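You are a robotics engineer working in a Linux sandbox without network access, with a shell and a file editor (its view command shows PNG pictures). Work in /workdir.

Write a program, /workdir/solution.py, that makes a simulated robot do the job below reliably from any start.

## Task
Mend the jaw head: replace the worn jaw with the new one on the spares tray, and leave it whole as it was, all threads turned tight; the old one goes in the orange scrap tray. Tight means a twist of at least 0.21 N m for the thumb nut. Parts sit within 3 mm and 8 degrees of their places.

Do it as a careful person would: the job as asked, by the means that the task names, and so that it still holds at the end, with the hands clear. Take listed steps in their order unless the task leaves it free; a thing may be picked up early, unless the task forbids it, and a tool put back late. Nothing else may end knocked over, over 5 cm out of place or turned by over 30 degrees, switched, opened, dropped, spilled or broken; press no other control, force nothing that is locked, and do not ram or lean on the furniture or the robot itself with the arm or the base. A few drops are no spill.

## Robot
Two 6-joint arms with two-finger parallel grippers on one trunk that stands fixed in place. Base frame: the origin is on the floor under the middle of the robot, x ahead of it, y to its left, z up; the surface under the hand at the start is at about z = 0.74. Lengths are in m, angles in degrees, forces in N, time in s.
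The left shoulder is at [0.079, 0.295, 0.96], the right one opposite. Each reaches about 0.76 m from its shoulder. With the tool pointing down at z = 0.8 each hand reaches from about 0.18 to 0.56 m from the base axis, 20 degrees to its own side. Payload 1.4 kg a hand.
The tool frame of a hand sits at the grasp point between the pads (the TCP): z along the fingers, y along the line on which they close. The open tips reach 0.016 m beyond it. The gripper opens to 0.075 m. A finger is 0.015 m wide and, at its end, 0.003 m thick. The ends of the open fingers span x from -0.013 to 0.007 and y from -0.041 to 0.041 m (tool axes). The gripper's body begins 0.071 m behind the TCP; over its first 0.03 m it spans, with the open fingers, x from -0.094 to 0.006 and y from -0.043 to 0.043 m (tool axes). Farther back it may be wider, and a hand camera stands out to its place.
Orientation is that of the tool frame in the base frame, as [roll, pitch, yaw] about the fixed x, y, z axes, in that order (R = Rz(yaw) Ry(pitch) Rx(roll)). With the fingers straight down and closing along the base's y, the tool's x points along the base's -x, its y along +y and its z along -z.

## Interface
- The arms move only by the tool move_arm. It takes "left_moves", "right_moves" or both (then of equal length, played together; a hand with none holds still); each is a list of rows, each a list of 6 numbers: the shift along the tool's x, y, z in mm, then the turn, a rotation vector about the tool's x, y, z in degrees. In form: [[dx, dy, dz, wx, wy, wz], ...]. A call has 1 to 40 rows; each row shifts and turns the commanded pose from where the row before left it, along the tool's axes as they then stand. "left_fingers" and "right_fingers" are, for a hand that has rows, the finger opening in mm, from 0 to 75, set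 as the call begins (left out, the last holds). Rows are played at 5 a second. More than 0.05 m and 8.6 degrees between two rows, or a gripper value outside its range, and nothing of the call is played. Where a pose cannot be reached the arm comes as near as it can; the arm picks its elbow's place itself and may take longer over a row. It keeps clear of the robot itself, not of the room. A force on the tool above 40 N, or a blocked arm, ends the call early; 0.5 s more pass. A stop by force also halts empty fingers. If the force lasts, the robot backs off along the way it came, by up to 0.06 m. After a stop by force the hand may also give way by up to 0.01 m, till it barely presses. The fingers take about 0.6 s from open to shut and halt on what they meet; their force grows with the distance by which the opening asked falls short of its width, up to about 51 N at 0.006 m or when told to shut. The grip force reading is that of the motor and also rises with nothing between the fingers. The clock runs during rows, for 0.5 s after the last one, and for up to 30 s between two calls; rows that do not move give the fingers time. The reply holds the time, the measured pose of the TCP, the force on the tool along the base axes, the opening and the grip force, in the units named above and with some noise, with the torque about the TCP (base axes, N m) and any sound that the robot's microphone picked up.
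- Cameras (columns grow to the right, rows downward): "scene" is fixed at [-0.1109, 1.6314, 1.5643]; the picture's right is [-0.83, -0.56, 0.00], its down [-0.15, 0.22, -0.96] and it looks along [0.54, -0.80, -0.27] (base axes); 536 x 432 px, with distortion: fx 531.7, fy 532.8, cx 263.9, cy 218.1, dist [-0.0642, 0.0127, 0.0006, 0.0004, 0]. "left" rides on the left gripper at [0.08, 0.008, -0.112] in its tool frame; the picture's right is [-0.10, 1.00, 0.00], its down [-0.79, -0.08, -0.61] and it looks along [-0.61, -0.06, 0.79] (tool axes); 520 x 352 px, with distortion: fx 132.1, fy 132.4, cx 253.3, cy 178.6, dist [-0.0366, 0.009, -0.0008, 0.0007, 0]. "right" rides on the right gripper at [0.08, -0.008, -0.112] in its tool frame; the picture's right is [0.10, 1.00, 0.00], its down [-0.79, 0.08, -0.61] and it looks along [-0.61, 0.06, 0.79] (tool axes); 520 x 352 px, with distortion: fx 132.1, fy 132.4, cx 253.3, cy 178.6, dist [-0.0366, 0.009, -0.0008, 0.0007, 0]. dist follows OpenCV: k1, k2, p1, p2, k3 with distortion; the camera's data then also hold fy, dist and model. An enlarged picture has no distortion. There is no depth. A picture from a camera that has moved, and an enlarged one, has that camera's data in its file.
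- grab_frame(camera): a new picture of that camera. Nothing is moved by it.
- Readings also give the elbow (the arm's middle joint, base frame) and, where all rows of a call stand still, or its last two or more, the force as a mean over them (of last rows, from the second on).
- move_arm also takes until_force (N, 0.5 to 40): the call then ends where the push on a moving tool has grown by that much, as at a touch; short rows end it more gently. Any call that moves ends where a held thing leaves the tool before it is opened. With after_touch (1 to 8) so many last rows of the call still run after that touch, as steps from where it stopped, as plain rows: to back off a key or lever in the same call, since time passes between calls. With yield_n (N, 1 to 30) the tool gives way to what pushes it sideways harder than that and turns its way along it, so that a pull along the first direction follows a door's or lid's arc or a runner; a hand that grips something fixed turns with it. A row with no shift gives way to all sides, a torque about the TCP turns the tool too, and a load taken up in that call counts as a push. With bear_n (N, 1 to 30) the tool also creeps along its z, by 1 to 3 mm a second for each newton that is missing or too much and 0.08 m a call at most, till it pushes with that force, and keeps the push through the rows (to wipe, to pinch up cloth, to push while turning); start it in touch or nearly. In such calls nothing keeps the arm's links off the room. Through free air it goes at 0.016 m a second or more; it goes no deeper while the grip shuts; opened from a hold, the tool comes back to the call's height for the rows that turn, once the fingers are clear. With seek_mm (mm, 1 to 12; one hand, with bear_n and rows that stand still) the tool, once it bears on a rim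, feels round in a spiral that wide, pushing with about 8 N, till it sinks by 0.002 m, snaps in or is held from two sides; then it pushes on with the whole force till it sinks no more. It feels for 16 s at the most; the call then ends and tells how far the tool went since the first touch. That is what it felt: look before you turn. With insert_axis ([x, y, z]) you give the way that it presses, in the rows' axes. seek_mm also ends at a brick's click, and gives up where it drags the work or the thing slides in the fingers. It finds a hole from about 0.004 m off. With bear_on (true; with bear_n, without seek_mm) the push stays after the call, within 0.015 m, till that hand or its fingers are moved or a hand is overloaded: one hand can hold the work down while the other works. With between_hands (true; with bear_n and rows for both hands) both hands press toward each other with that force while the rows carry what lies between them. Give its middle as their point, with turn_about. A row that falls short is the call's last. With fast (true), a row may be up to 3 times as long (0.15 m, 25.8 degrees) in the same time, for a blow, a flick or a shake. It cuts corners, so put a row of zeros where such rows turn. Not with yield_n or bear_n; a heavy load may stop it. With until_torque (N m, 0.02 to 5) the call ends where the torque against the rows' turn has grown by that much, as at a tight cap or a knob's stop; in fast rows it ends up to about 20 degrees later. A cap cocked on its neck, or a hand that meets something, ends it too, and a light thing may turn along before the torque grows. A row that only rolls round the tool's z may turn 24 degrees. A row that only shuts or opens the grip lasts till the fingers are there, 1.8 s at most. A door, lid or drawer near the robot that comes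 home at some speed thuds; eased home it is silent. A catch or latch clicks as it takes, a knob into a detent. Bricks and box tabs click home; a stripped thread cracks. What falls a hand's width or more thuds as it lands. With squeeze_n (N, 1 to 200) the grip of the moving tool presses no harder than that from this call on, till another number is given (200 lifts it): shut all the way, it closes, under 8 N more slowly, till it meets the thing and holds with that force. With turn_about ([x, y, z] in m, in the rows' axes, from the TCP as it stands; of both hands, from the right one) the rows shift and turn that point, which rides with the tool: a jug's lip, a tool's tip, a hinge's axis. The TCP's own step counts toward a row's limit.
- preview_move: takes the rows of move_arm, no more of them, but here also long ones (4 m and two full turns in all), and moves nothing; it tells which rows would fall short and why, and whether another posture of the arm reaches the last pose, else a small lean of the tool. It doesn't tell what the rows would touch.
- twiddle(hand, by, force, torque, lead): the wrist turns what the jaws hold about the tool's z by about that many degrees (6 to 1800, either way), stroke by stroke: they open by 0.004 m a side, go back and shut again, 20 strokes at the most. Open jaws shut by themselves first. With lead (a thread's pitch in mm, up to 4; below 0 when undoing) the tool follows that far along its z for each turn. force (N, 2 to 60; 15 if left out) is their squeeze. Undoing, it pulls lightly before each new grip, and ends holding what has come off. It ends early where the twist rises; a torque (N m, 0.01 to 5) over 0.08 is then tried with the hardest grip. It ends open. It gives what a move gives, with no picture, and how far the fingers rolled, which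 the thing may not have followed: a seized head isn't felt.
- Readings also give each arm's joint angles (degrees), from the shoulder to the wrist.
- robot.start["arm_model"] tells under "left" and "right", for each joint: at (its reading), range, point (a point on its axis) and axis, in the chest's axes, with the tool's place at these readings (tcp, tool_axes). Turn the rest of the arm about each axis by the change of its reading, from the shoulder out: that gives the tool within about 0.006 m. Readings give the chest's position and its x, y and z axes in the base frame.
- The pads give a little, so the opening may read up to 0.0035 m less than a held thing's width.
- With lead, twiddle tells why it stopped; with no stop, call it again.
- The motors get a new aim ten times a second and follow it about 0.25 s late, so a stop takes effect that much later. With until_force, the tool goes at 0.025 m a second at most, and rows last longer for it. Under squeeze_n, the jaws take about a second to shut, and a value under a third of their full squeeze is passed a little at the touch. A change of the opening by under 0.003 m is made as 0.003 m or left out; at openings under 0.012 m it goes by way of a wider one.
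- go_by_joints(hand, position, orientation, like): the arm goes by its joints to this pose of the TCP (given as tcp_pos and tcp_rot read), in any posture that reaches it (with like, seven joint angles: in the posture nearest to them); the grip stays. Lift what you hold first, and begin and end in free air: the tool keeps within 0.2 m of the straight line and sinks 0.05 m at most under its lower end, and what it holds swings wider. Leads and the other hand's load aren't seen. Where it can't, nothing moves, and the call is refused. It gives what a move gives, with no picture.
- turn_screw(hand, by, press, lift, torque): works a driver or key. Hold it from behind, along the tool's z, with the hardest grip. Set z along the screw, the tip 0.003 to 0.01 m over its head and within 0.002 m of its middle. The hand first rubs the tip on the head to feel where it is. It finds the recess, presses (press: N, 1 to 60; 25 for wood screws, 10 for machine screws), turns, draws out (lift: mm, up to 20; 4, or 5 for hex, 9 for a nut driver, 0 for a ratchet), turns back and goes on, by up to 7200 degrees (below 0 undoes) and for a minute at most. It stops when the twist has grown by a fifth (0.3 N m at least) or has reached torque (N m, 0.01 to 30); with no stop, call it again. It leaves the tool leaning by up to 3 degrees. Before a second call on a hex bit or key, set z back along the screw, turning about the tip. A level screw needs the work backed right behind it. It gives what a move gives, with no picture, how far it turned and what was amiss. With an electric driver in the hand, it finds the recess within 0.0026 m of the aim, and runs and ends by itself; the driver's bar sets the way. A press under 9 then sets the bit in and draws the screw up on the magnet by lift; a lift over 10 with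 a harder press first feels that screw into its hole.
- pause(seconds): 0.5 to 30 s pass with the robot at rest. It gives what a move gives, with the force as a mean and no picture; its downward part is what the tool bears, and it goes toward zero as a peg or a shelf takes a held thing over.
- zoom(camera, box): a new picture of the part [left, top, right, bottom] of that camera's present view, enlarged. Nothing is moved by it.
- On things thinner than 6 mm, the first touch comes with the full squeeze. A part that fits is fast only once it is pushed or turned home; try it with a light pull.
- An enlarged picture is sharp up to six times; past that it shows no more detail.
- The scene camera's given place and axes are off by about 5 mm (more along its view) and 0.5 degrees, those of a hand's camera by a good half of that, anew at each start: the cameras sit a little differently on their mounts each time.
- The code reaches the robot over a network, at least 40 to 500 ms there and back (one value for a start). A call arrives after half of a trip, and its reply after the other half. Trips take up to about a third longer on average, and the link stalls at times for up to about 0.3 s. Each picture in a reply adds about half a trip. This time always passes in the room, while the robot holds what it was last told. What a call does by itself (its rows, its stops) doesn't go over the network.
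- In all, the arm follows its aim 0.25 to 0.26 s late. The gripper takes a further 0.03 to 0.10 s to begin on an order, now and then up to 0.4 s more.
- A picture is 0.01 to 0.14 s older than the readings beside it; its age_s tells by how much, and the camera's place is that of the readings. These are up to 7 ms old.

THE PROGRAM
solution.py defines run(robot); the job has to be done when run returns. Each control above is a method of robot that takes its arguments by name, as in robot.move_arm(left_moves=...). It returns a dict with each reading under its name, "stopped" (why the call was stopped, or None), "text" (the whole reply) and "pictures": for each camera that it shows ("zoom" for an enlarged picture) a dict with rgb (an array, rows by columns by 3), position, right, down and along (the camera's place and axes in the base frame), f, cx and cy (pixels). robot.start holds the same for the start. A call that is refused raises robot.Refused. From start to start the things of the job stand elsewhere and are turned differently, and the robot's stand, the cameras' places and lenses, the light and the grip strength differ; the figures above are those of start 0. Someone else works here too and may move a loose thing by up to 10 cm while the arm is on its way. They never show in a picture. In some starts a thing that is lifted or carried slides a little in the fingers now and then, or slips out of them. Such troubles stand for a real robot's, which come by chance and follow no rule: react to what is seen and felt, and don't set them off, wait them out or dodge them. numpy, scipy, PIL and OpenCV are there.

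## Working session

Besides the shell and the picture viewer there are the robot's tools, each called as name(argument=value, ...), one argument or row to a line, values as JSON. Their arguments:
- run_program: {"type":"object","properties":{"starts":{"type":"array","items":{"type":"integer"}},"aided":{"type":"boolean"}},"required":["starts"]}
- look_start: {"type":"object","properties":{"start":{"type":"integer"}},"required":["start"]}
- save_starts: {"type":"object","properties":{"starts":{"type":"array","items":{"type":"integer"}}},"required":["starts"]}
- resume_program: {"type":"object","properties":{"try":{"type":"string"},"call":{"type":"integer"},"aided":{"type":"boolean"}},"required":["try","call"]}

Start 0 reads:
clock: 0.0
left_tcp_pos: [0.3332, 0.2145, 0.9918]
left_tcp_rot: [179.6, 0.3, 180.0]
left_ft_force: [0.4, -0.7, -0.1]
left_ft_torque: [0.0, -0.01, -0.05]
left_finger_gap: 0.0749
left_finger_force: 0.1
left_joint angles: [15.3, 12.3, 0.0, 88.2, 79.4, 90.5, 15.3]
left_elbow: [0.1329, 0.28, 1.218]
right_tcp_pos: [0.2678, -0.0437, 0.9925]
right_tcp_rot: [-179.8, -0.4, -179.9]
right_ft_force: [-0.3, 0.2, -0.3]
right_ft_torque: [0.04, -0.02, 0.0]
right_finger_gap: 0.0749
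right_finger_force: 0.1
right_joint angles: [45.4, 20.0, 0.0, 78.2, 82.3, 89.9, 45.3]
right_elbow: [0.1369, -0.221, 1.2081]
chest position: [-0.0002, 0.0, 0.96]
chest axes: [[1.0, -0.0004, 0.0], [0.0004, 1.0, 0.0], [0.0, 0.0, 1.0]]
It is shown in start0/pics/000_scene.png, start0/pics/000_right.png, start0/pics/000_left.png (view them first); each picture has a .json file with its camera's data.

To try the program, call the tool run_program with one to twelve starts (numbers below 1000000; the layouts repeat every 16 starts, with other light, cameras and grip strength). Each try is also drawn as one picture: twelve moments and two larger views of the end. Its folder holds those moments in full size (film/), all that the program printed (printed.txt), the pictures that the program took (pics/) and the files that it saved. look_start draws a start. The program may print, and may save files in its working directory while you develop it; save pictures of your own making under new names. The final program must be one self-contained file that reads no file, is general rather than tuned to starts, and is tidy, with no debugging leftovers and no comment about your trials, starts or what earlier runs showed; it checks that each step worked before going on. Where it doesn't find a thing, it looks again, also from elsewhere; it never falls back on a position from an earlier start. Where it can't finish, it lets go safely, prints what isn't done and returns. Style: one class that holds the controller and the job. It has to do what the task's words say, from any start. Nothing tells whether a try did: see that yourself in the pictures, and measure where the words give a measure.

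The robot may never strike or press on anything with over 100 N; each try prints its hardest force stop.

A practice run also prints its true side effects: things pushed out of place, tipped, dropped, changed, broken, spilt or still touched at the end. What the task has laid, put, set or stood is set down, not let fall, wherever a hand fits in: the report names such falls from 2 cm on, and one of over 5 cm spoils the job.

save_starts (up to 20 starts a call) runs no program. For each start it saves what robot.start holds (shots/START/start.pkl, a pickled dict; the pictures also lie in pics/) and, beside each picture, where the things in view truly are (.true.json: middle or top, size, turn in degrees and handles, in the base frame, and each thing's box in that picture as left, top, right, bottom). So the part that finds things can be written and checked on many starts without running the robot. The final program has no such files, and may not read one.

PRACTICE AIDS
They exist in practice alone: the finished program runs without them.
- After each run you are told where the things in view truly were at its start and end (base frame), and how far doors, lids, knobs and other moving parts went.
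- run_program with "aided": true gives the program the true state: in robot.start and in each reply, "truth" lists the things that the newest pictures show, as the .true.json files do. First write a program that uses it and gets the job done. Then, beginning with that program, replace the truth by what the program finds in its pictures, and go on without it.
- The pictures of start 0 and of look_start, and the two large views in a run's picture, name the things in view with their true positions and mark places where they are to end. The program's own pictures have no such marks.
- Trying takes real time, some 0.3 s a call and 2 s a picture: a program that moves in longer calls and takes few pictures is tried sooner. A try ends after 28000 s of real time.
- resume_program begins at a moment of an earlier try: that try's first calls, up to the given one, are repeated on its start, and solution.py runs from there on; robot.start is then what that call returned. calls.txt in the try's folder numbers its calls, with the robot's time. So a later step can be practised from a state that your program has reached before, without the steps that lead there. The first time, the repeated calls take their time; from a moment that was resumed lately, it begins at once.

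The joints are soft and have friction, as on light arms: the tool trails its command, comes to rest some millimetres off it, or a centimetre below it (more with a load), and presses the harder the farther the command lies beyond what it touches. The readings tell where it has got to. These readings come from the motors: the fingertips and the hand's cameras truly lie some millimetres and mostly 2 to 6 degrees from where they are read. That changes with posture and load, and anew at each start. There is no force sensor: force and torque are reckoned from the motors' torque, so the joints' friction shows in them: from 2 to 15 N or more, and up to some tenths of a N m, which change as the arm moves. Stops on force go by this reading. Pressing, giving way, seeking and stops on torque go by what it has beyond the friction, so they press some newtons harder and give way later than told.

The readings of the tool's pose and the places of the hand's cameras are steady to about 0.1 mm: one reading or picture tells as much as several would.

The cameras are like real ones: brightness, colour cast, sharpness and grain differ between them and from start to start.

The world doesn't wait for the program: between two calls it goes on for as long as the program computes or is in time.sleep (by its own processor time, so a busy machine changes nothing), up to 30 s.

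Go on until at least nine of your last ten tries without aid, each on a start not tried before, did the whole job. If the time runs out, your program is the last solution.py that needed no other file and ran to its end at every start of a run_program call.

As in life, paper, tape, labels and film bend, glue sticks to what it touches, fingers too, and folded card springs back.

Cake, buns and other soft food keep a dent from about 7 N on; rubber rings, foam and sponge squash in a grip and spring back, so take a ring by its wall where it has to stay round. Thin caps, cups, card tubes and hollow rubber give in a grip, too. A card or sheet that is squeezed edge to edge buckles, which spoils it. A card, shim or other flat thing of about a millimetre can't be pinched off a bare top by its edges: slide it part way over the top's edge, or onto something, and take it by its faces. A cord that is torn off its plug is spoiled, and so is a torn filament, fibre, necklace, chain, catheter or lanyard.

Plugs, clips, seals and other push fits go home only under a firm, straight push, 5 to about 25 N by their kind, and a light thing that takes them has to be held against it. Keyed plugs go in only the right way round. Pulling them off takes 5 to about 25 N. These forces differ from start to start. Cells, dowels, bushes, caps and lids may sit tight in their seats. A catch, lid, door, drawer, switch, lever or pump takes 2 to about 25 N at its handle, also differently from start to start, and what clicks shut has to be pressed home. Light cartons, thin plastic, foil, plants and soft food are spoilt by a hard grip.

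```bash
cd /workdir; ls -laR . | head -50; cat start0/pics/*.json; nproc; free -g; python3 -V
```

```text
.:
total 16
drwxr-xr-x  4 agent agent 4096 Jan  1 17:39 .
drwxr-xr-x 22 root  root  4096 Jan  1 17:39 ..
drwxr-xr-x  2 agent agent 4096 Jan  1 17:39 pics
drwxr-xr-x  3 agent agent 4096 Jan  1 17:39 start0

./pics:
total 8
drwxr-xr-x 2 agent agent 4096 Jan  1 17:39 .
drwxr-xr-x 4 agent agent 4096 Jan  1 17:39 ..

./start0:
total 12
drwxr-xr-x 3 agent agent 4096 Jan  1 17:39 .
drwxr-xr-x 4 agent agent 4096 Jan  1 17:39 ..
drwxr-xr-x 2 agent agent 4096 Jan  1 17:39 pics

./start0/pics:
total 960
drwxr-xr-x 2 agent agent   4096 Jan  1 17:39 .
drwxr-xr-x 3 agent agent   4096 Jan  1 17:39 ..
-rw-r--r-- 1 agent agent    276 Jan  1  1970 000_left.json
-rw-r--r-- 1 agent agent 258257 Jan  1  1970 000_left.png
-rw-r--r-- 1 agent agent    277 Jan  1  1970 000_right.json
-rw-r--r-- 1 agent agent 294012 Jan  1  1970 000_right.png
-rw-r--r-- 1 agent agent    276 Jan  1  1970 000_scene.json
-rw-r--r-- 1 agent agent 402805 Jan  1  1970 000_scene.png
{"position": [0.2523, 0.2217, 1.1028], "right": [0.0968, 0.9953, 0.0074], "down": [0.784, -0.0808, 0.6155], "along": [0.6132, -0.0538, -0.7881], "f": 132.1, "cx": 253.3, "cy": 178.6, "fy": 132.4, "dist": [-0.0366, 0.009, -0.0008, 0.0007, 0], "model": "radial", "age_s": 0.016}{"position": [0.1889, -0.0508, 1.1048], "right": [-0.1005, 0.9949, -0.0032], "down": [0.791, 0.0819, 0.6063], "along": [0.6035, 0.0583, -0.7952], "f": 132.1, "cx": 253.3, "cy": 178.6, "fy": 132.4, "dist": [-0.0366, 0.009, -0.0008, 0.0007, 0], "model": "radial", "age_s": 0.026}{"position": [-0.1109, 1.6314, 1.5643], "right": [-0.8277, -0.5612, 0.0], "down": [-0.15, 0.2212, -0.9636], "along": [0.5408, -0.7976, -0.2672], "f": 531.7, "cx": 263.9, "cy": 218.1, "fy": 532.8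, "dist": [-0.0642, 0.0127, 0.0006, 0.0004, 0], "model": "radial", "age_s": 0.055}2
               total        used        free      shared  buff/cache   available
Mem:               3           0           3           0           0           3
Swap:              0           0           0
Python 3.13.15
```

View /workdir/start0/pics/000_scene.png

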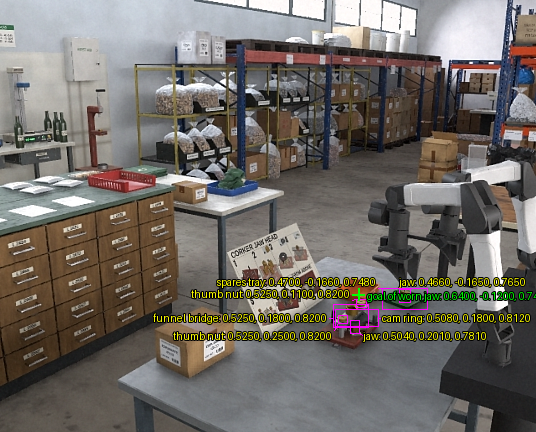

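View /workdir/start0/pics/000_right.png

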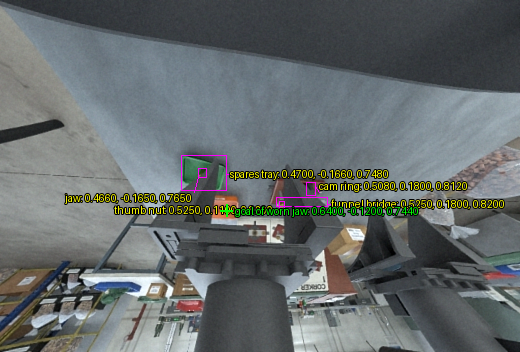

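View /workdir/start0/pics/000_left.png

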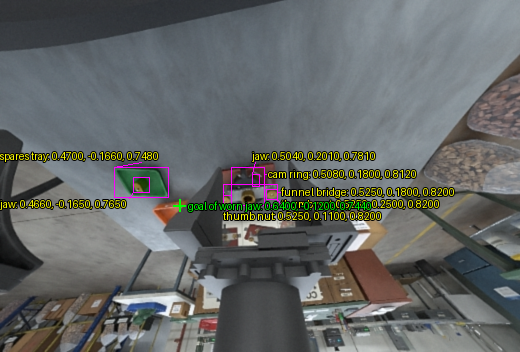

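save_starts(
  starts=[0,1,2,3,4,5,6,7,8,9,10,11,12,13,14,15],
)

```text
shots/0: start.pkl, pics/000_scene.true.json, pics/000_right.true.json, pics/000_left.true.json
shots/1: start.pkl, pics/000_scene.true.json, pics/000_right.true.json, pics/000_left.true.json
shots/2: start.pkl, pics/000_scene.true.json, pics/000_right.true.json, pics/000_left.true.json
shots/3: start.pkl, pics/000_scene.true.json, pics/000_right.true.json, pics/000_left.true.json
shots/4: start.pkl, pics/000_scene.true.json, pics/000_right.true.json, pics/000_left.true.json
shots/5: start.pkl, pics/000_scene.true.json, pics/000_right.true.json, pics/000_left.true.json
shots/6: start.pkl, pics/000_scene.true.json, pics/000_right.true.json, pics/000_left.true.json
shots/7: start.pkl, pics/000_scene.true.json, pics/000_right.true.json, pics/000_left.true.json
shots/8: start.pkl, pics/000_scene.true.json, pics/000_right.true.json, pics/000_left.true.json
shots/9: start.pkl, pics/000_scene.true.json, pics/000_right.true.json, pics/000_left.true.json
shots/10: start.pkl, pics/000_scene.true.json, pics/000_right.true.json, pics/000_left.true.json
shots/11: start.pkl, pics/000_scene.true.json, pics/000_right.true.json, pics/000_left.true.json
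shots/12: start.pkl, pics/000_scene.true.json, pics/000_right.true.json, pics/000_left.true.json
shots/13: start.pkl, pics/000_scene.true.json, pics/000_right.true.json, pics/000_left.true.json
shots/14: start.pkl, pics/000_scene.true.json, pics/000_right.true.json, pics/000_left.true.json
shots/15: start.pkl, pics/000_scene.true.json, pics/000_right.true.json, pics/000_left.true.json
```

look_start(
  start=1,
)

```text
clock: 0.0
left_tcp_pos: [0.2931, 0.1611, 0.9922]
left_tcp_rot: [179.9, 0.2, 179.8]
left_ft_force: [0.3, -0.7, 0.2]
left_ft_torque: [0.0, -0.01, 0.02]
left_finger_gap: 0.075
left_finger_force: 0.1
left_joint angles: [26.7, 8.1, 0.0, 93.1, 78.6, 90.2, 26.5]
left_elbow: [0.1112, 0.2739, 1.2212]
right_tcp_pos: [0.2629, -0.0738, 1.0228]
right_tcp_rot: [-179.6, 0.0, -179.9]
right_ft_force: [-0.1, -0.5, 0.7]
right_ft_torque: [0.0, 0.01, -0.01]
right_finger_gap: 0.075
right_finger_force: 0.0
right_joint angles: [42.6, 15.0, 0.0, 77.7, 87.5, 90.3, 42.6]
right_elbow: [0.125, -0.2401, 1.2148]
chest position: [-0.0, -0.0, 0.9599]
chest axes: [[1.0, -0.0004, 0.0], [0.0004, 1.0, 0.0], [0.0, 0.0, 1.0]]
head pan, tilt: [-4.2, 54.7]
pictures: runs/002_start1/pics/000_scene.png, runs/002_start1/pics/000_right.png, runs/002_start1/pics/000_left.png
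```

```bash
cd /workdir; ls -R shots/0; cat shots/0/pics/000_scene.true.json; echo; cat shots/0/pics/000_left.true.json; echo; python3 -c "
import pickle
d=pickle.load(open('shots/0/start.pkl','rb'))
for k,v in d.items():
    if k=='pictures':
        for c,p in v.items(): print(c,{a:(b.shape if hasattr(b,'shape') else b) for a,b in p.items()})
    else: print(k,v)
"; pip list 2>/dev/null
```

```text
shots/0:
pics
start.pkl

shots/0/pics:
000_left.json
000_left.png
000_left.true.json
000_right.json
000_right.png
000_right.true.json
000_scene.json
000_scene.png
000_scene.true.json
{"time_s": 0.0, "things": [{"name": "jaw", "centre": [0.504, 0.201, 0.781], "size": [0.034, 0.02, 0.043], "yaw": 135.0, "tilt": 0, "foot_top_z": [0.76, 0.803], "box": [350, 320, 359, 333]}, {"name": "jaw", "centre": [0.466, -0.165, 0.765], "size": [0.034, 0.02, 0.043], "yaw": -14.0, "tilt": 0, "foot_top_z": [0.744, 0.787], "box": [399, 289, 410, 302]}, {"name": "cam ring", "centre": [0.508, 0.18, 0.812], "size": [0.107, 0.142, 0.032], "yaw": -90.0, "tilt": 0, "foot_top_z": [0.796, 0.828], "box": [335, 309, 378, 326]}, {"name": "funnel bridge", "centre": [0.525, 0.18, 0.82], "size": [0.172, 0.042, 0.03], "yaw": -90.0, "tilt": 0, "foot_top_z": [0.805, 0.835], "box": [333, 304, 368, 327]}, {"name": "thumb nut", "centre": [0.525, 0.25, 0.82], "size": [0.031, 0.031, 0.014], "yaw": -90.0, "tilt": 0, "foot_top_z": [0.813, 0.827], "box": [338, 315, 347, 323]}, {"name": "thumb nut", "centre": [0.525, 0.11, 0.82], "size": [0.031, 0.031, 0.014], "yaw": -90.0, "tilt": 0, "foot_top_z": [0.813, 0.827], "box": [356, 299, 366, 307]}, {"name": "orange scrap tray", "top": [0.64, -0.12, 0.744], "size": [0.142, 0.112], "yaw": -90.0}, {"name": "spares tray", "centre": [0.47, -0.166, 0.748], "size": [0.13, 0.11, 0.016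], "yaw": -104.0, "tilt": 0, "foot_top_z": [0.74, 0.756], "box": [382, 288, 427, 309]}]}
{"time_s": 0.0, "things": [{"name": "jaw", "centre": [0.504, 0.201, 0.781], "size": [0.034, 0.02, 0.043], "yaw": 135.0, "tilt": 0, "foot_top_z": [0.76, 0.803], "box": [252, 174, 259, 186]}, {"name": "jaw", "centre": [0.466, -0.165, 0.765], "size": [0.034, 0.02, 0.043], "yaw": -14.0, "tilt": 0, "foot_top_z": [0.744, 0.787], "box": [133, 177, 149, 192]}, {"name": "cam ring", "centre": [0.508, 0.18, 0.812], "size": [0.107, 0.142, 0.032], "yaw": -90.0, "tilt": 0, "foot_top_z": [0.796, 0.828], "box": [231, 167, 264, 205]}, {"name": "funnel bridge", "centre": [0.525, 0.18, 0.82], "size": [0.172, 0.042, 0.03], "yaw": -90.0, "tilt": 0, "foot_top_z": [0.805, 0.835], "box": [223, 184, 277, 205]}, {"name": "thumb nut", "centre": [0.525, 0.25, 0.82], "size": [0.031, 0.031, 0.014], "yaw": -90.0, "tilt": 0, "foot_top_z": [0.813, 0.827], "box": [266, 189, 277, 199]}, {"name": "thumb nut", "centre": [0.525, 0.11, 0.82], "size": [0.031, 0.031, 0.014], "yaw": -90.0, "tilt": 0, "foot_top_z": [0.813, 0.827], "box": [223, 195, 231, 205]}, {"name": "orange scrap tray", "top": [0.64, -0.12, 0.744], "size": [0.142, 0.112], "yaw": -90.0}, {"name": "spares tray", "centre": [0.47, -0.166, 0.748], "size": [0.13, 0.11, 0.016], "yaw": -104.0, "tilt": 0, "foot_top_z": [0.74, 0.756], "box": [114, 167, 168, 197]}]}
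stopped None
text clock: 0.0
left_tcp_pos: [0.3332, 0.2145, 0.9918]
left_tcp_rot: [179.6, 0.3, 180.0]
left_ft_force: [0.4, -0.7, -0.1]
left_ft_torque: [0.0, -0.01, -0.05]
left_finger_gap: 0.0749
left_finger_force: 0.1
left_joint angles: [15.3, 12.3, 0.0, 88.2, 79.4, 90.5, 15.3]
left_elbow: [0.1329, 0.28, 1.218]
right_tcp_pos: [0.2678, -0.0437, 0.9925]
right_tcp_rot: [-179.8, -0.4, -179.9]
right_ft_force: [-0.3, 0.2, -0.3]
right_ft_torque: [0.04, -0.02, 0.0]
right_finger_gap: 0.0749
right_finger_force: 0.1
right_joint angles: [45.4, 20.0, 0.0, 78.2, 82.3, 89.9, 45.3]
right_elbow: [0.1369, -0.221, 1.2081]
chest position: [-0.0002, 0.0, 0.96]
chest axes: [[1.0, -0.0004, 0.0], [0.0004, 1.0, 0.0], [0.0, 0.0, 1.0]]
clock 0.0
left_tcp_pos [0.3332, 0.2145, 0.9918]
left_tcp_rot [179.6, 0.3, 180.0]
left_ft_force [0.4, -0.7, -0.1]
left_ft_torque [0.0, -0.01, -0.05]
left_finger_gap 0.0749
left_finger_force 0.1
left_joint angles [15.3, 12.3, 0.0, 88.2, 79.4, 90.5, 15.3]
left_elbow [0.1329, 0.28, 1.218]
right_tcp_pos [0.2678, -0.0437, 0.9925]
right_tcp_rot [-179.8, -0.4, -179.9]
right_ft_force [-0.3, 0.2, -0.3]
right_ft_torque [0.04, -0.02, 0.0]
right_finger_gap 0.0749
right_finger_force 0.1
right_joint angles [45.4, 20.0, 0.0, 78.2, 82.3, 89.9, 45.3]
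right_elbow [0.1369, -0.221, 1.2081]
chest position [-0.0002, 0.0, 0.96]
chest axes [[1.0, -0.0004, 0.0], [0.0004, 1.0, 0.0], [0.0, 0.0, 1.0]]
scene {'position': (3,), 'right': (3,), 'down': (3,), 'along': (3,), 'f': 531.7, 'cx': 263.9, 'cy': 218.1, 'fy': 532.8, 'dist': (5,), 'model': 'radial', 'age_s': 0.055, 'rgb': (432, 536, 3)}
right {'position': (3,), 'right': (3,), 'down': (3,), 'along': (3,), 'f': 132.1, 'cx': 253.3, 'cy': 178.6, 'fy': 132.4, 'dist': (5,), 'model': 'radial', 'age_s': 0.026, 'rgb': (352, 520, 3)}
left {'position': (3,), 'right': (3,), 'down': (3,), 'along': (3,), 'f': 132.1, 'cx': 253.3, 'cy': 178.6, 'fy': 132.4, 'dist': (5,), 'model': 'radial', 'age_s': 0.016, 'rgb': (352, 520, 3)}
arm_model {'left': {'at': [15.29, 12.25, 0.01, 88.21, 79.39, 90.45, 15.31], 'range': [[-148.0, 173.0], [-88.0, 118.0], [0.0, 0.0], [2.0, 175.0], [-88.0, 88.0], [2.0, 178.0], [-118.0, 118.0]], 'point': [[0.06, 0.3, -0.0409], [0.0793, 0.2947, 0.0], [0.0793, 0.2947, 0.0], [0.1333, 0.2799, 0.258], [0.3762, 0.2135, 0.2725], [0.4145, 0.2031, 0.1986], [0.3766, 0.2137, 0.1632]], 'axis': [[0.0, 0.0, -1.0], [0.2638, 0.9646, 0.0], [0.0, 0.0, 0.0], [0.2638, 0.9646, 0.0], [0.2638, 0.9646, 0.0], [0.9646, -0.2638, 0.0026], [-0.0046, -0.0069, 1.0]], 'slides': [False, False, False, False, False, False, False], 'tcp': [0.3332, 0.2146, 0.032], 'tool_axes': [[-1.0, -0.0003, -0.0046], [-0.0003, 1.0, 0.0069], [0.0046, 0.0069, -1.0]]}, 'right': {'at': [45.45, 20.0, 0.0, 78.19, 82.26, 89.87, 45.29], 'range': [[-148.0, 173.0], [-88.0, 118.0], [0.0, 0.0], [2.0, 175.0], [-88.0, 88.0], [2.0, 178.0], [-118.0, 118.0]], 'point': [[0.06, -0.3, -0.0409], [0.074, -0.2857, 0.0], [0.074, -0.2857, 0.0], [0.1374, -0.2214, 0.2481], [0.3135, -0.0425, 0.2725], [0.3408, -0.0148, 0.1982], [0.3129, -0.0431, 0.1632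]], 'axis': [[0.0, 0.0, 1.0], [-0.7126, 0.7016, 0.0], [0.0, 0.0, 0.0], [-0.7126, 0.7016, 0.0], [-0.7126, 0.7016, 0.0], [-0.7015, -0.7126, 0.0079], [-0.0072, -0.0041, -1.0]], 'slides': [False, False, False, False, False, False, False], 'tcp': [0.2679, -0.0437, 0.0325], 'tool_axes': [[-1.0, -0.0027, 0.0072], [-0.0027, 1.0, -0.0041], [-0.0072, -0.0041, -1.0]]}}
```

```bash
cd /workdir; python3 -c "
import json,pickle
for s in range(16):
    d=pickle.load(open(f'shots/{s}/start.pkl','rb'))
    print('start',s,d['left_tcp_pos'],d['right_tcp_pos'],d['chest position'],d['pictures']['scene']['position'],d['pictures']['left']['f'],d['pictures']['left']['rgb'].shape)
    seen=set()
    for c in ['scene','left','right']:
        t=json.load(open(f'shots/{s}/pics/000_{c}.true.json'))
        for th in t['things']:
            k=(th['name'],tuple(th.get('centre',th.get('top'))))
            if k in seen: continue
            seen.add(k)
            print('   ',th['name'],th.get('centre',th.get('top')),th['size'],th['yaw'],th.get('foot_top_z'))
"; python3 -c "
import numpy,scipy,cv2,PIL; print(numpy.__version__,scipy.__version__,cv2.__version__,PIL.__version__)
import importlib
for m in ['matplotlib','torch','sklearn','numba','mujoco','skimage']:
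    try: importlib.import_module(m); print(m,'yes')
    except Exception as e: print(m,'no')
"; which gcc g++ cc
```

```text
start 0 [0.3332, 0.2145, 0.9918] [0.2678, -0.0437, 0.9925] [-0.0002, 0.0, 0.96] [-0.1109  1.6314  1.5643] 132.1 (352, 520, 3)
    jaw [0.504, 0.201, 0.781] [0.034, 0.02, 0.043] 135.0 [0.76, 0.803]
    jaw [0.466, -0.165, 0.765] [0.034, 0.02, 0.043] -14.0 [0.744, 0.787]
    cam ring [0.508, 0.18, 0.812] [0.107, 0.142, 0.032] -90.0 [0.796, 0.828]
    funnel bridge [0.525, 0.18, 0.82] [0.172, 0.042, 0.03] -90.0 [0.805, 0.835]
    thumb nut [0.525, 0.25, 0.82] [0.031, 0.031, 0.014] -90.0 [0.813, 0.827]
    thumb nut [0.525, 0.11, 0.82] [0.031, 0.031, 0.014] -90.0 [0.813, 0.827]
    orange scrap tray [0.64, -0.12, 0.744] [0.142, 0.112] -90.0 None
    spares tray [0.47, -0.166, 0.748] [0.13, 0.11, 0.016] -104.0 [0.74, 0.756]
start 1 [0.2931, 0.1611, 0.9922] [0.2629, -0.0738, 1.0228] [-0.0, -0.0, 0.9599] [ 0.0282 -0.0054  1.493 ] 132.1 (352, 520, 3)
    jaw [0.504, 0.151, 0.781] [0.034, 0.02, 0.043] 135.0 [0.76, 0.803]
    jaw [0.41, -0.182, 0.765] [0.034, 0.02, 0.043] 36.0 [0.744, 0.787]
    cam ring [0.508, 0.13, 0.812] [0.107, 0.142, 0.032] -90.0 [0.796, 0.828]
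    funnel bridge [0.525, 0.13, 0.82] [0.172, 0.042, 0.03] -90.0 [0.805, 0.835]
    thumb nut [0.525, 0.2, 0.82] [0.031, 0.031, 0.014] -90.0 [0.813, 0.827]
    thumb nut [0.525, 0.06, 0.82] [0.031, 0.031, 0.014] -90.0 [0.813, 0.827]
    worn jaw [0.504, 0.109, 0.781] [0.034, 0.02, 0.043] -135.0 [0.76, 0.803]
    orange scrap tray [0.64, -0.17, 0.744] [0.142, 0.112] -90.0 None
    spares tray [0.413, -0.18, 0.748] [0.13, 0.11, 0.016] -54.0 [0.74, 0.756]
start 2 [0.2314, 0.4942, 0.9903] [0.2683, -0.0502, 0.9918] [-0.0, 0.0, 0.9601] [ 0.0343 -0.0081  1.5016] 132.1 (352, 520, 3)
    jaw [0.504, 0.151, 0.781] [0.034, 0.02, 0.043] 135.0 [0.76, 0.803]
    jaw [0.489, -0.11, 0.765] [0.034, 0.02, 0.043] -17.0 [0.744, 0.787]
    cam ring [0.508, 0.13, 0.812] [0.107, 0.142, 0.032] -90.0 [0.796, 0.828]
    funnel bridge [0.525, 0.13, 0.82] [0.172, 0.042, 0.03] -90.0 [0.805, 0.835]
    thumb nut [0.525, 0.2, 0.82] [0.031, 0.031, 0.014] -90.0 [0.813, 0.827]
    thumb nut [0.525, 0.06, 0.82] [0.031, 0.031, 0.014] -90.0 [0.813, 0.827]
    worn jaw [0.504, 0.109, 0.781] [0.034, 0.02, 0.043] -135.0 [0.76, 0.803]
    orange scrap tray [0.64, -0.17, 0.744] [0.142, 0.112] -90.0 None
    spares tray [0.493, -0.111, 0.748] [0.13, 0.11, 0.016] -107.0 [0.74, 0.756]
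start 3 [0.2728, -0.019, 0.9932] [0.2822, -0.3581, 0.9919] [-0.0001, 0.0001, 0.9601] [ 0.01   -0.0446  1.4898] 132.1 (352, 520, 3)
    jaw [0.285, -0.349, 0.765] [0.034, 0.02, 0.043] -10.0 [0.744, 0.787]
    cam ring [0.522, -0.196, 0.812] [0.107, 0.142, 0.032] -135.0 [0.796, 0.828]
    funnel bridge [0.534, -0.209, 0.82] [0.172, 0.042, 0.03] -135.0 [0.805, 0.835]
    thumb nut [0.583, -0.159, 0.82] [0.031, 0.031, 0.014] -135.0 [0.813, 0.827]
    thumb nut [0.484, -0.258, 0.82] [0.031, 0.031, 0.014] -135.0 [0.813, 0.827]
    worn jaw [0.504, -0.209, 0.781] [0.034, 0.02, 0.043] 180.0 [0.76, 0.803]
    orange scrap tray [0.403, -0.502, 0.744] [0.142, 0.112] -135.0 None
    spares tray [0.289, -0.35, 0.748] [0.13, 0.11, 0.016] -100.0 [0.74, 0.756]
    scrap tray [0.403, -0.502, 0.755] [0.15, 0.12, 0.03] -135.0 [0.74, 0.77]
start 4 [0.2789, 0.2784, 0.9922] [0.2695, -0.0335, 0.9925] [0.0001, 0.0002, 0.9602] [0.0328 0.0114 1.4997] 132.1 (352, 520, 3)
    jaw [0.504, 0.251, 0.781] [0.034, 0.02, 0.043] 135.0 [0.76, 0.803]
    jaw [0.477, -0.076, 0.765] [0.034, 0.02, 0.043] -21.0 [0.744, 0.787]
    cam ring [0.508, 0.23, 0.812] [0.107, 0.142, 0.032] -90.0 [0.796, 0.828]
    funnel bridge [0.525, 0.23, 0.82] [0.172, 0.042, 0.03] -90.0 [0.805, 0.835]
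    thumb nut [0.525, 0.3, 0.82] [0.031, 0.031, 0.014] -90.0 [0.813, 0.827]
    thumb nut [0.525, 0.16, 0.82] [0.031, 0.031, 0.014] -90.0 [0.813, 0.827]
    worn jaw [0.504, 0.209, 0.781] [0.034, 0.02, 0.043] -135.0 [0.76, 0.803]
    orange scrap tray [0.64, -0.07, 0.744] [0.142, 0.112] -90.0 None
    spares tray [0.481, -0.077, 0.748] [0.13, 0.11, 0.016] -111.0 [0.74, 0.756]
    scrap tray [0.64, -0.07, 0.755] [0.15, 0.12, 0.03] -90.0 [0.74, 0.77]
start 5 [0.2934, 0.1612, 1.0239] [0.2687, -0.0466, 0.9926] [0.0001, 0.0, 0.9601] [ 0.0282 -0.0054  1.4931] 132.1 (352, 520, 3)
    jaw [0.504, 0.151, 0.781] [0.034, 0.02, 0.043] 135.0 [0.76, 0.803]
    jaw [0.483, -0.087, 0.765] [0.034, 0.02, 0.043] 15.0 [0.744, 0.787]
    cam ring [0.508, 0.13, 0.812] [0.107, 0.142, 0.032] -90.0 [0.796, 0.828]
    funnel bridge [0.525, 0.13, 0.82] [0.172, 0.042, 0.03] -90.0 [0.805, 0.835]
    thumb nut [0.525, 0.2, 0.82] [0.031, 0.031, 0.014] -90.0 [0.813, 0.827]
    thumb nut [0.525, 0.06, 0.82] [0.031, 0.031, 0.014] -90.0 [0.813, 0.827]
    worn jaw [0.504, 0.109, 0.781] [0.034, 0.02, 0.043] -135.0 [0.76, 0.803]
    spares tray [0.487, -0.086, 0.748] [0.13, 0.11, 0.016] -75.0 [0.74, 0.756]
start 6 [0.294, 0.1595, 0.9923] [0.266, -0.0601, 0.9924] [-0.0, 0.0, 0.9601] [0.104  0.6072 1.5365] 132.1 (352, 520, 3)
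    jaw [0.504, 0.151, 0.781] [0.034, 0.02, 0.043] 135.0 [0.76, 0.803]
    jaw [0.394, -0.192, 0.765] [0.034, 0.02, 0.043] 19.0 [0.744, 0.787]
    cam ring [0.508, 0.13, 0.812] [0.107, 0.142, 0.032] -90.0 [0.796, 0.828]
    funnel bridge [0.525, 0.13, 0.82] [0.172, 0.042, 0.03] -90.0 [0.805, 0.835]
    thumb nut [0.525, 0.2, 0.82] [0.031, 0.031, 0.014] -90.0 [0.813, 0.827]
    thumb nut [0.525, 0.06, 0.82] [0.031, 0.031, 0.014] -90.0 [0.813, 0.827]
    worn jaw [0.504, 0.109, 0.781] [0.034, 0.02, 0.043] -135.0 [0.76, 0.803]
    orange scrap tray [0.64, -0.17, 0.744] [0.142, 0.112] -90.0 None
    spares tray [0.397, -0.191, 0.748] [0.13, 0.11, 0.016] -71.0 [0.74, 0.756]
start 7 [0.3119, 0.2427, 0.9918] [0.2704, -0.0427, 1.0142] [0.0001, 0.0001, 0.9602] [0.0264 0.0121 1.4919] 132.1 (352, 520, 3)
    jaw [0.504, 0.201, 0.781] [0.034, 0.02, 0.043] 135.0 [0.76, 0.803]
    jaw [0.462, -0.107, 0.765] [0.034, 0.02, 0.043] 16.0 [0.744, 0.787]
    cam ring [0.508, 0.18, 0.812] [0.107, 0.142, 0.032] -90.0 [0.796, 0.828]
    funnel bridge [0.525, 0.18, 0.82] [0.172, 0.042, 0.03] -90.0 [0.805, 0.835]
    thumb nut [0.525, 0.25, 0.82] [0.031, 0.031, 0.014] -90.0 [0.813, 0.827]
    thumb nut [0.525, 0.11, 0.82] [0.031, 0.031, 0.014] -90.0 [0.813, 0.827]
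    worn jaw [0.504, 0.159, 0.781] [0.034, 0.02, 0.043] -135.0 [0.76, 0.803]
    orange scrap tray [0.64, -0.12, 0.744] [0.142, 0.112] -90.0 None
    spares tray [0.465, -0.106, 0.748] [0.13, 0.11, 0.016] -74.0 [0.74, 0.756]
start 8 [0.2309, 0.4943, 0.9927] [0.267, -0.0481, 0.9925] [-0.0001, 0.0001, 0.9599] [0.0251 0.0085 1.4898] 132.1 (352, 520, 3)
    jaw [0.504, 0.151, 0.781] [0.034, 0.02, 0.043] 135.0 [0.76, 0.803]
    jaw [0.493, -0.149, 0.765] [0.034, 0.02, 0.043] -10.0 [0.744, 0.787]
    cam ring [0.508, 0.13, 0.812] [0.107, 0.142, 0.032] -90.0 [0.796, 0.828]
    funnel bridge [0.525, 0.13, 0.82] [0.172, 0.042, 0.03] -90.0 [0.805, 0.835]
    thumb nut [0.525, 0.2, 0.82] [0.031, 0.031, 0.014] -90.0 [0.813, 0.827]
    thumb nut [0.525, 0.06, 0.82] [0.031, 0.031, 0.014] -90.0 [0.813, 0.827]
    worn jaw [0.504, 0.109, 0.781] [0.034, 0.02, 0.043] -135.0 [0.76, 0.803]
    orange scrap tray [0.64, -0.17, 0.744] [0.142, 0.112] -90.0 None
    spares tray [0.497, -0.149, 0.748] [0.13, 0.11, 0.016] -100.0 [0.74, 0.756]
start 9 [0.3231, 0.2266, 0.9935] [0.2665, -0.0556, 0.9928] [0.0001, 0.0001, 0.9599] [-0.2632  1.2747  1.9182] 132.1 (352, 520, 3)
    jaw [0.504, 0.151, 0.781] [0.034, 0.02, 0.043] 135.0 [0.76, 0.803]
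    jaw [0.452, -0.198, 0.765] [0.034, 0.02, 0.043] -30.0 [0.744, 0.787]
    cam ring [0.508, 0.13, 0.812] [0.107, 0.142, 0.032] -90.0 [0.796, 0.828]
    funnel bridge [0.525, 0.13, 0.82] [0.172, 0.042, 0.03] -90.0 [0.805, 0.835]
    thumb nut [0.525, 0.2, 0.82] [0.031, 0.031, 0.014] -90.0 [0.813, 0.827]
    thumb nut [0.525, 0.06, 0.82] [0.031, 0.031, 0.014] -90.0 [0.813, 0.827]
    orange scrap tray [0.64, -0.17, 0.744] [0.142, 0.112] -90.0 None
    spares tray [0.455, -0.2, 0.748] [0.13, 0.11, 0.016] -120.0 [0.74, 0.756]
start 10 [0.3314, 0.2153, 0.9923] [0.2703, -0.0384, 0.9919] [0.0001, -0.0001, 0.9601] [0.1376 1.2945 1.4025] 132.1 (352, 520, 3)
    jaw [0.504, 0.151, 0.781] [0.034, 0.02, 0.043] 135.0 [0.76, 0.803]
    jaw [0.444, -0.112, 0.765] [0.034, 0.02, 0.043] -5.0 [0.744, 0.787]
    cam ring [0.508, 0.13, 0.812] [0.107, 0.142, 0.032] -90.0 [0.796, 0.828]
    funnel bridge [0.525, 0.13, 0.82] [0.172, 0.042, 0.03] -90.0 [0.805, 0.835]
    thumb nut [0.525, 0.2, 0.82] [0.031, 0.031, 0.014] -90.0 [0.813, 0.827]
    thumb nut [0.525, 0.06, 0.82] [0.031, 0.031, 0.014] -90.0 [0.813, 0.827]
    orange scrap tray [0.64, -0.17, 0.744] [0.142, 0.112] -90.0 None
    spares tray [0.448, -0.112, 0.748] [0.13, 0.11, 0.016] -95.0 [0.74, 0.756]
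start 11 [0.3158, 0.238, 0.9922] [0.2716, -0.0251, 0.9925] [-0.0, -0.0, 0.9601] [2.3821 2.2187 1.9876] 132.1 (352, 520, 3)
    jaw [0.504, 0.201, 0.781] [0.034, 0.02, 0.043] 135.0 [0.76, 0.803]
    jaw [0.491, -0.105, 0.765] [0.034, 0.02, 0.043] 1.0 [0.744, 0.787]
    cam ring [0.508, 0.18, 0.812] [0.107, 0.142, 0.032] -90.0 [0.796, 0.828]
    funnel bridge [0.525, 0.18, 0.82] [0.172, 0.042, 0.03] -90.0 [0.805, 0.835]
    thumb nut [0.525, 0.25, 0.82] [0.031, 0.031, 0.014] -90.0 [0.813, 0.827]
    worn jaw [0.504, 0.159, 0.781] [0.034, 0.02, 0.043] -135.0 [0.76, 0.803]
    orange scrap tray [0.64, -0.12, 0.744] [0.142, 0.112] -90.0 None
    spares tray [0.495, -0.105, 0.748] [0.13, 0.11, 0.016] -89.0 [0.74, 0.756]
    scrap tray [0.64, -0.12, 0.755] [0.15, 0.12, 0.03] -90.0 [0.74, 0.77]
start 12 [0.2645, 0.2053, 1.0332] [0.2645, -0.0635, 0.9924] [0.0001, -0.0002, 0.96] [0.0268 0.0017 1.4912] 132.1 (352, 520, 3)
    jaw [0.504, 0.151, 0.781] [0.034, 0.02, 0.043] 135.0 [0.76, 0.803]
    jaw [0.413, -0.185, 0.765] [0.034, 0.02, 0.043] 10.0 [0.744, 0.787]
    cam ring [0.508, 0.13, 0.812] [0.107, 0.142, 0.032] -90.0 [0.796, 0.828]
    funnel bridge [0.525, 0.13, 0.82] [0.172, 0.042, 0.03] -90.0 [0.805, 0.835]
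    thumb nut [0.525, 0.2, 0.82] [0.031, 0.031, 0.014] -90.0 [0.813, 0.827]
    thumb nut [0.525, 0.06, 0.82] [0.031, 0.031, 0.014] -90.0 [0.813, 0.827]
    orange scrap tray [0.64, -0.17, 0.744] [0.142, 0.112] -90.0 None
    spares tray [0.417, -0.184, 0.748] [0.13, 0.11, 0.016] -80.0 [0.74, 0.756]
start 13 [0.2898, 0.1653, 0.9923] [0.2656, -0.0637, 1.0225] [0.0001, 0.0001, 0.9602] [ 0.028  -0.0062  1.4928] 132.1 (352, 520, 3)
    jaw [0.504, 0.151, 0.781] [0.034, 0.02, 0.043] 135.0 [0.76, 0.803]
    jaw [0.448, -0.175, 0.765] [0.034, 0.02, 0.043] -2.0 [0.744, 0.787]
    cam ring [0.508, 0.13, 0.812] [0.107, 0.142, 0.032] -90.0 [0.796, 0.828]
    funnel bridge [0.525, 0.13, 0.82] [0.172, 0.042, 0.03] -90.0 [0.805, 0.835]
    thumb nut [0.525, 0.2, 0.82] [0.031, 0.031, 0.014] -90.0 [0.813, 0.827]
    thumb nut [0.525, 0.06, 0.82] [0.031, 0.031, 0.014] -90.0 [0.813, 0.827]
    worn jaw [0.504, 0.109, 0.781] [0.034, 0.02, 0.043] -135.0 [0.76, 0.803]
    orange scrap tray [0.64, -0.17, 0.744] [0.142, 0.112] -90.0 None
    spares tray [0.452, -0.175, 0.748] [0.13, 0.11, 0.016] -92.0 [0.74, 0.756]
start 14 [0.3461, 0.2465, 0.9916] [0.2687, -0.0456, 0.9926] [-0.0001, 0.0001, 0.9601] [ 0.0363 -0.0132  1.5056] 132.1 (352, 520, 3)
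    jaw [0.504, 0.151, 0.781] [0.034, 0.02, 0.043] 135.0 [0.76, 0.803]
    jaw [0.463, -0.069, 0.765] [0.034, 0.02, 0.043] -5.0 [0.744, 0.787]
    cam ring [0.508, 0.13, 0.812] [0.107, 0.142, 0.032] -90.0 [0.796, 0.828]
    funnel bridge [0.525, 0.13, 0.82] [0.172, 0.042, 0.03] -90.0 [0.805, 0.835]
    thumb nut [0.525, 0.2, 0.82] [0.031, 0.031, 0.014] -90.0 [0.813, 0.827]
    thumb nut [0.525, 0.06, 0.82] [0.031, 0.031, 0.014] -90.0 [0.813, 0.827]
    worn jaw [0.504, 0.109, 0.781] [0.034, 0.02, 0.043] -135.0 [0.76, 0.803]
    orange scrap tray [0.64, -0.17, 0.744] [0.142, 0.112] -90.0 None
    spares tray [0.466, -0.069, 0.748] [0.13, 0.11, 0.016] -95.0 [0.74, 0.756]
    leaflet [0.749, 0.199, 0.873] [0.42, 0.193, 0.265] -85.0 [0.74, 1.005]
start 15 [0.2869, 0.1709, 0.9922] [0.2687, -0.0481, 0.9921] [0.0001, -0.0, 0.96] [2.8000e-02 8.0000e-04 1.4925e+00] 132.1 (352, 520, 3)
    jaw [0.504, 0.151, 0.781] [0.034, 0.02, 0.043] 135.0 [0.76, 0.803]
    jaw [0.435, -0.19, 0.765] [0.034, 0.02, 0.043] 38.0 [0.744, 0.787]
    cam ring [0.508, 0.13, 0.812] [0.107, 0.142, 0.032] -90.0 [0.796, 0.828]
    funnel bridge [0.525, 0.13, 0.82] [0.172, 0.042, 0.03] -90.0 [0.805, 0.835]
    thumb nut [0.525, 0.2, 0.82] [0.031, 0.031, 0.014] -90.0 [0.813, 0.827]
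    thumb nut [0.525, 0.06, 0.82] [0.031, 0.031, 0.014] -90.0 [0.813, 0.827]
    worn jaw [0.504, 0.109, 0.781] [0.034, 0.02, 0.043] -135.0 [0.76, 0.803]
    orange scrap tray [0.64, -0.17, 0.744] [0.142, 0.112] -90.0 None
    spares tray [0.438, -0.187, 0.748] [0.13, 0.11, 0.016] -52.0 [0.74, 0.756]
2.3.5 1.16.1 4.12.0 12.3.0
matplotlib no
torch no
sklearn no
numba no
mujoco yes
skimage nowhich: no gcc in (/usr/local/sbin:/usr/local/bin:/usr/sbin:/usr/bin:/sbin:/bin)
which: no g++ in (/usr/local/sbin:/usr/local/bin:/usr/sbin:/usr/bin:/sbin:/bin)
which: no cc in (/usr/local/sbin:/usr/local/bin:/usr/sbin:/usr/bin:/sbin:/bin)
```

```bash
cd /workdir; python3 -c "
from PIL import Image
ims=[Image.open(f'shots/{s}/pics/000_scene.png') for s in range(16)]
print([i.size for i in ims])
for k in range(2):
    W=Image.new('RGB',(536*4,432*2))
    for j in range(8):
        W.paste(ims[k*8+j],((j%4)*536,(j//4)*432))
    W.save(f'/tmp/scenes{k}.png')
"
```

```text
[(536, 432), (536, 432), (536, 432), (536, 432), (536, 432), (536, 432), (536, 432), (536, 432), (536, 432), (536, 432), (536, 432), (536, 432), (536, 432), (536, 432), (536, 432), (536, 432)]
```

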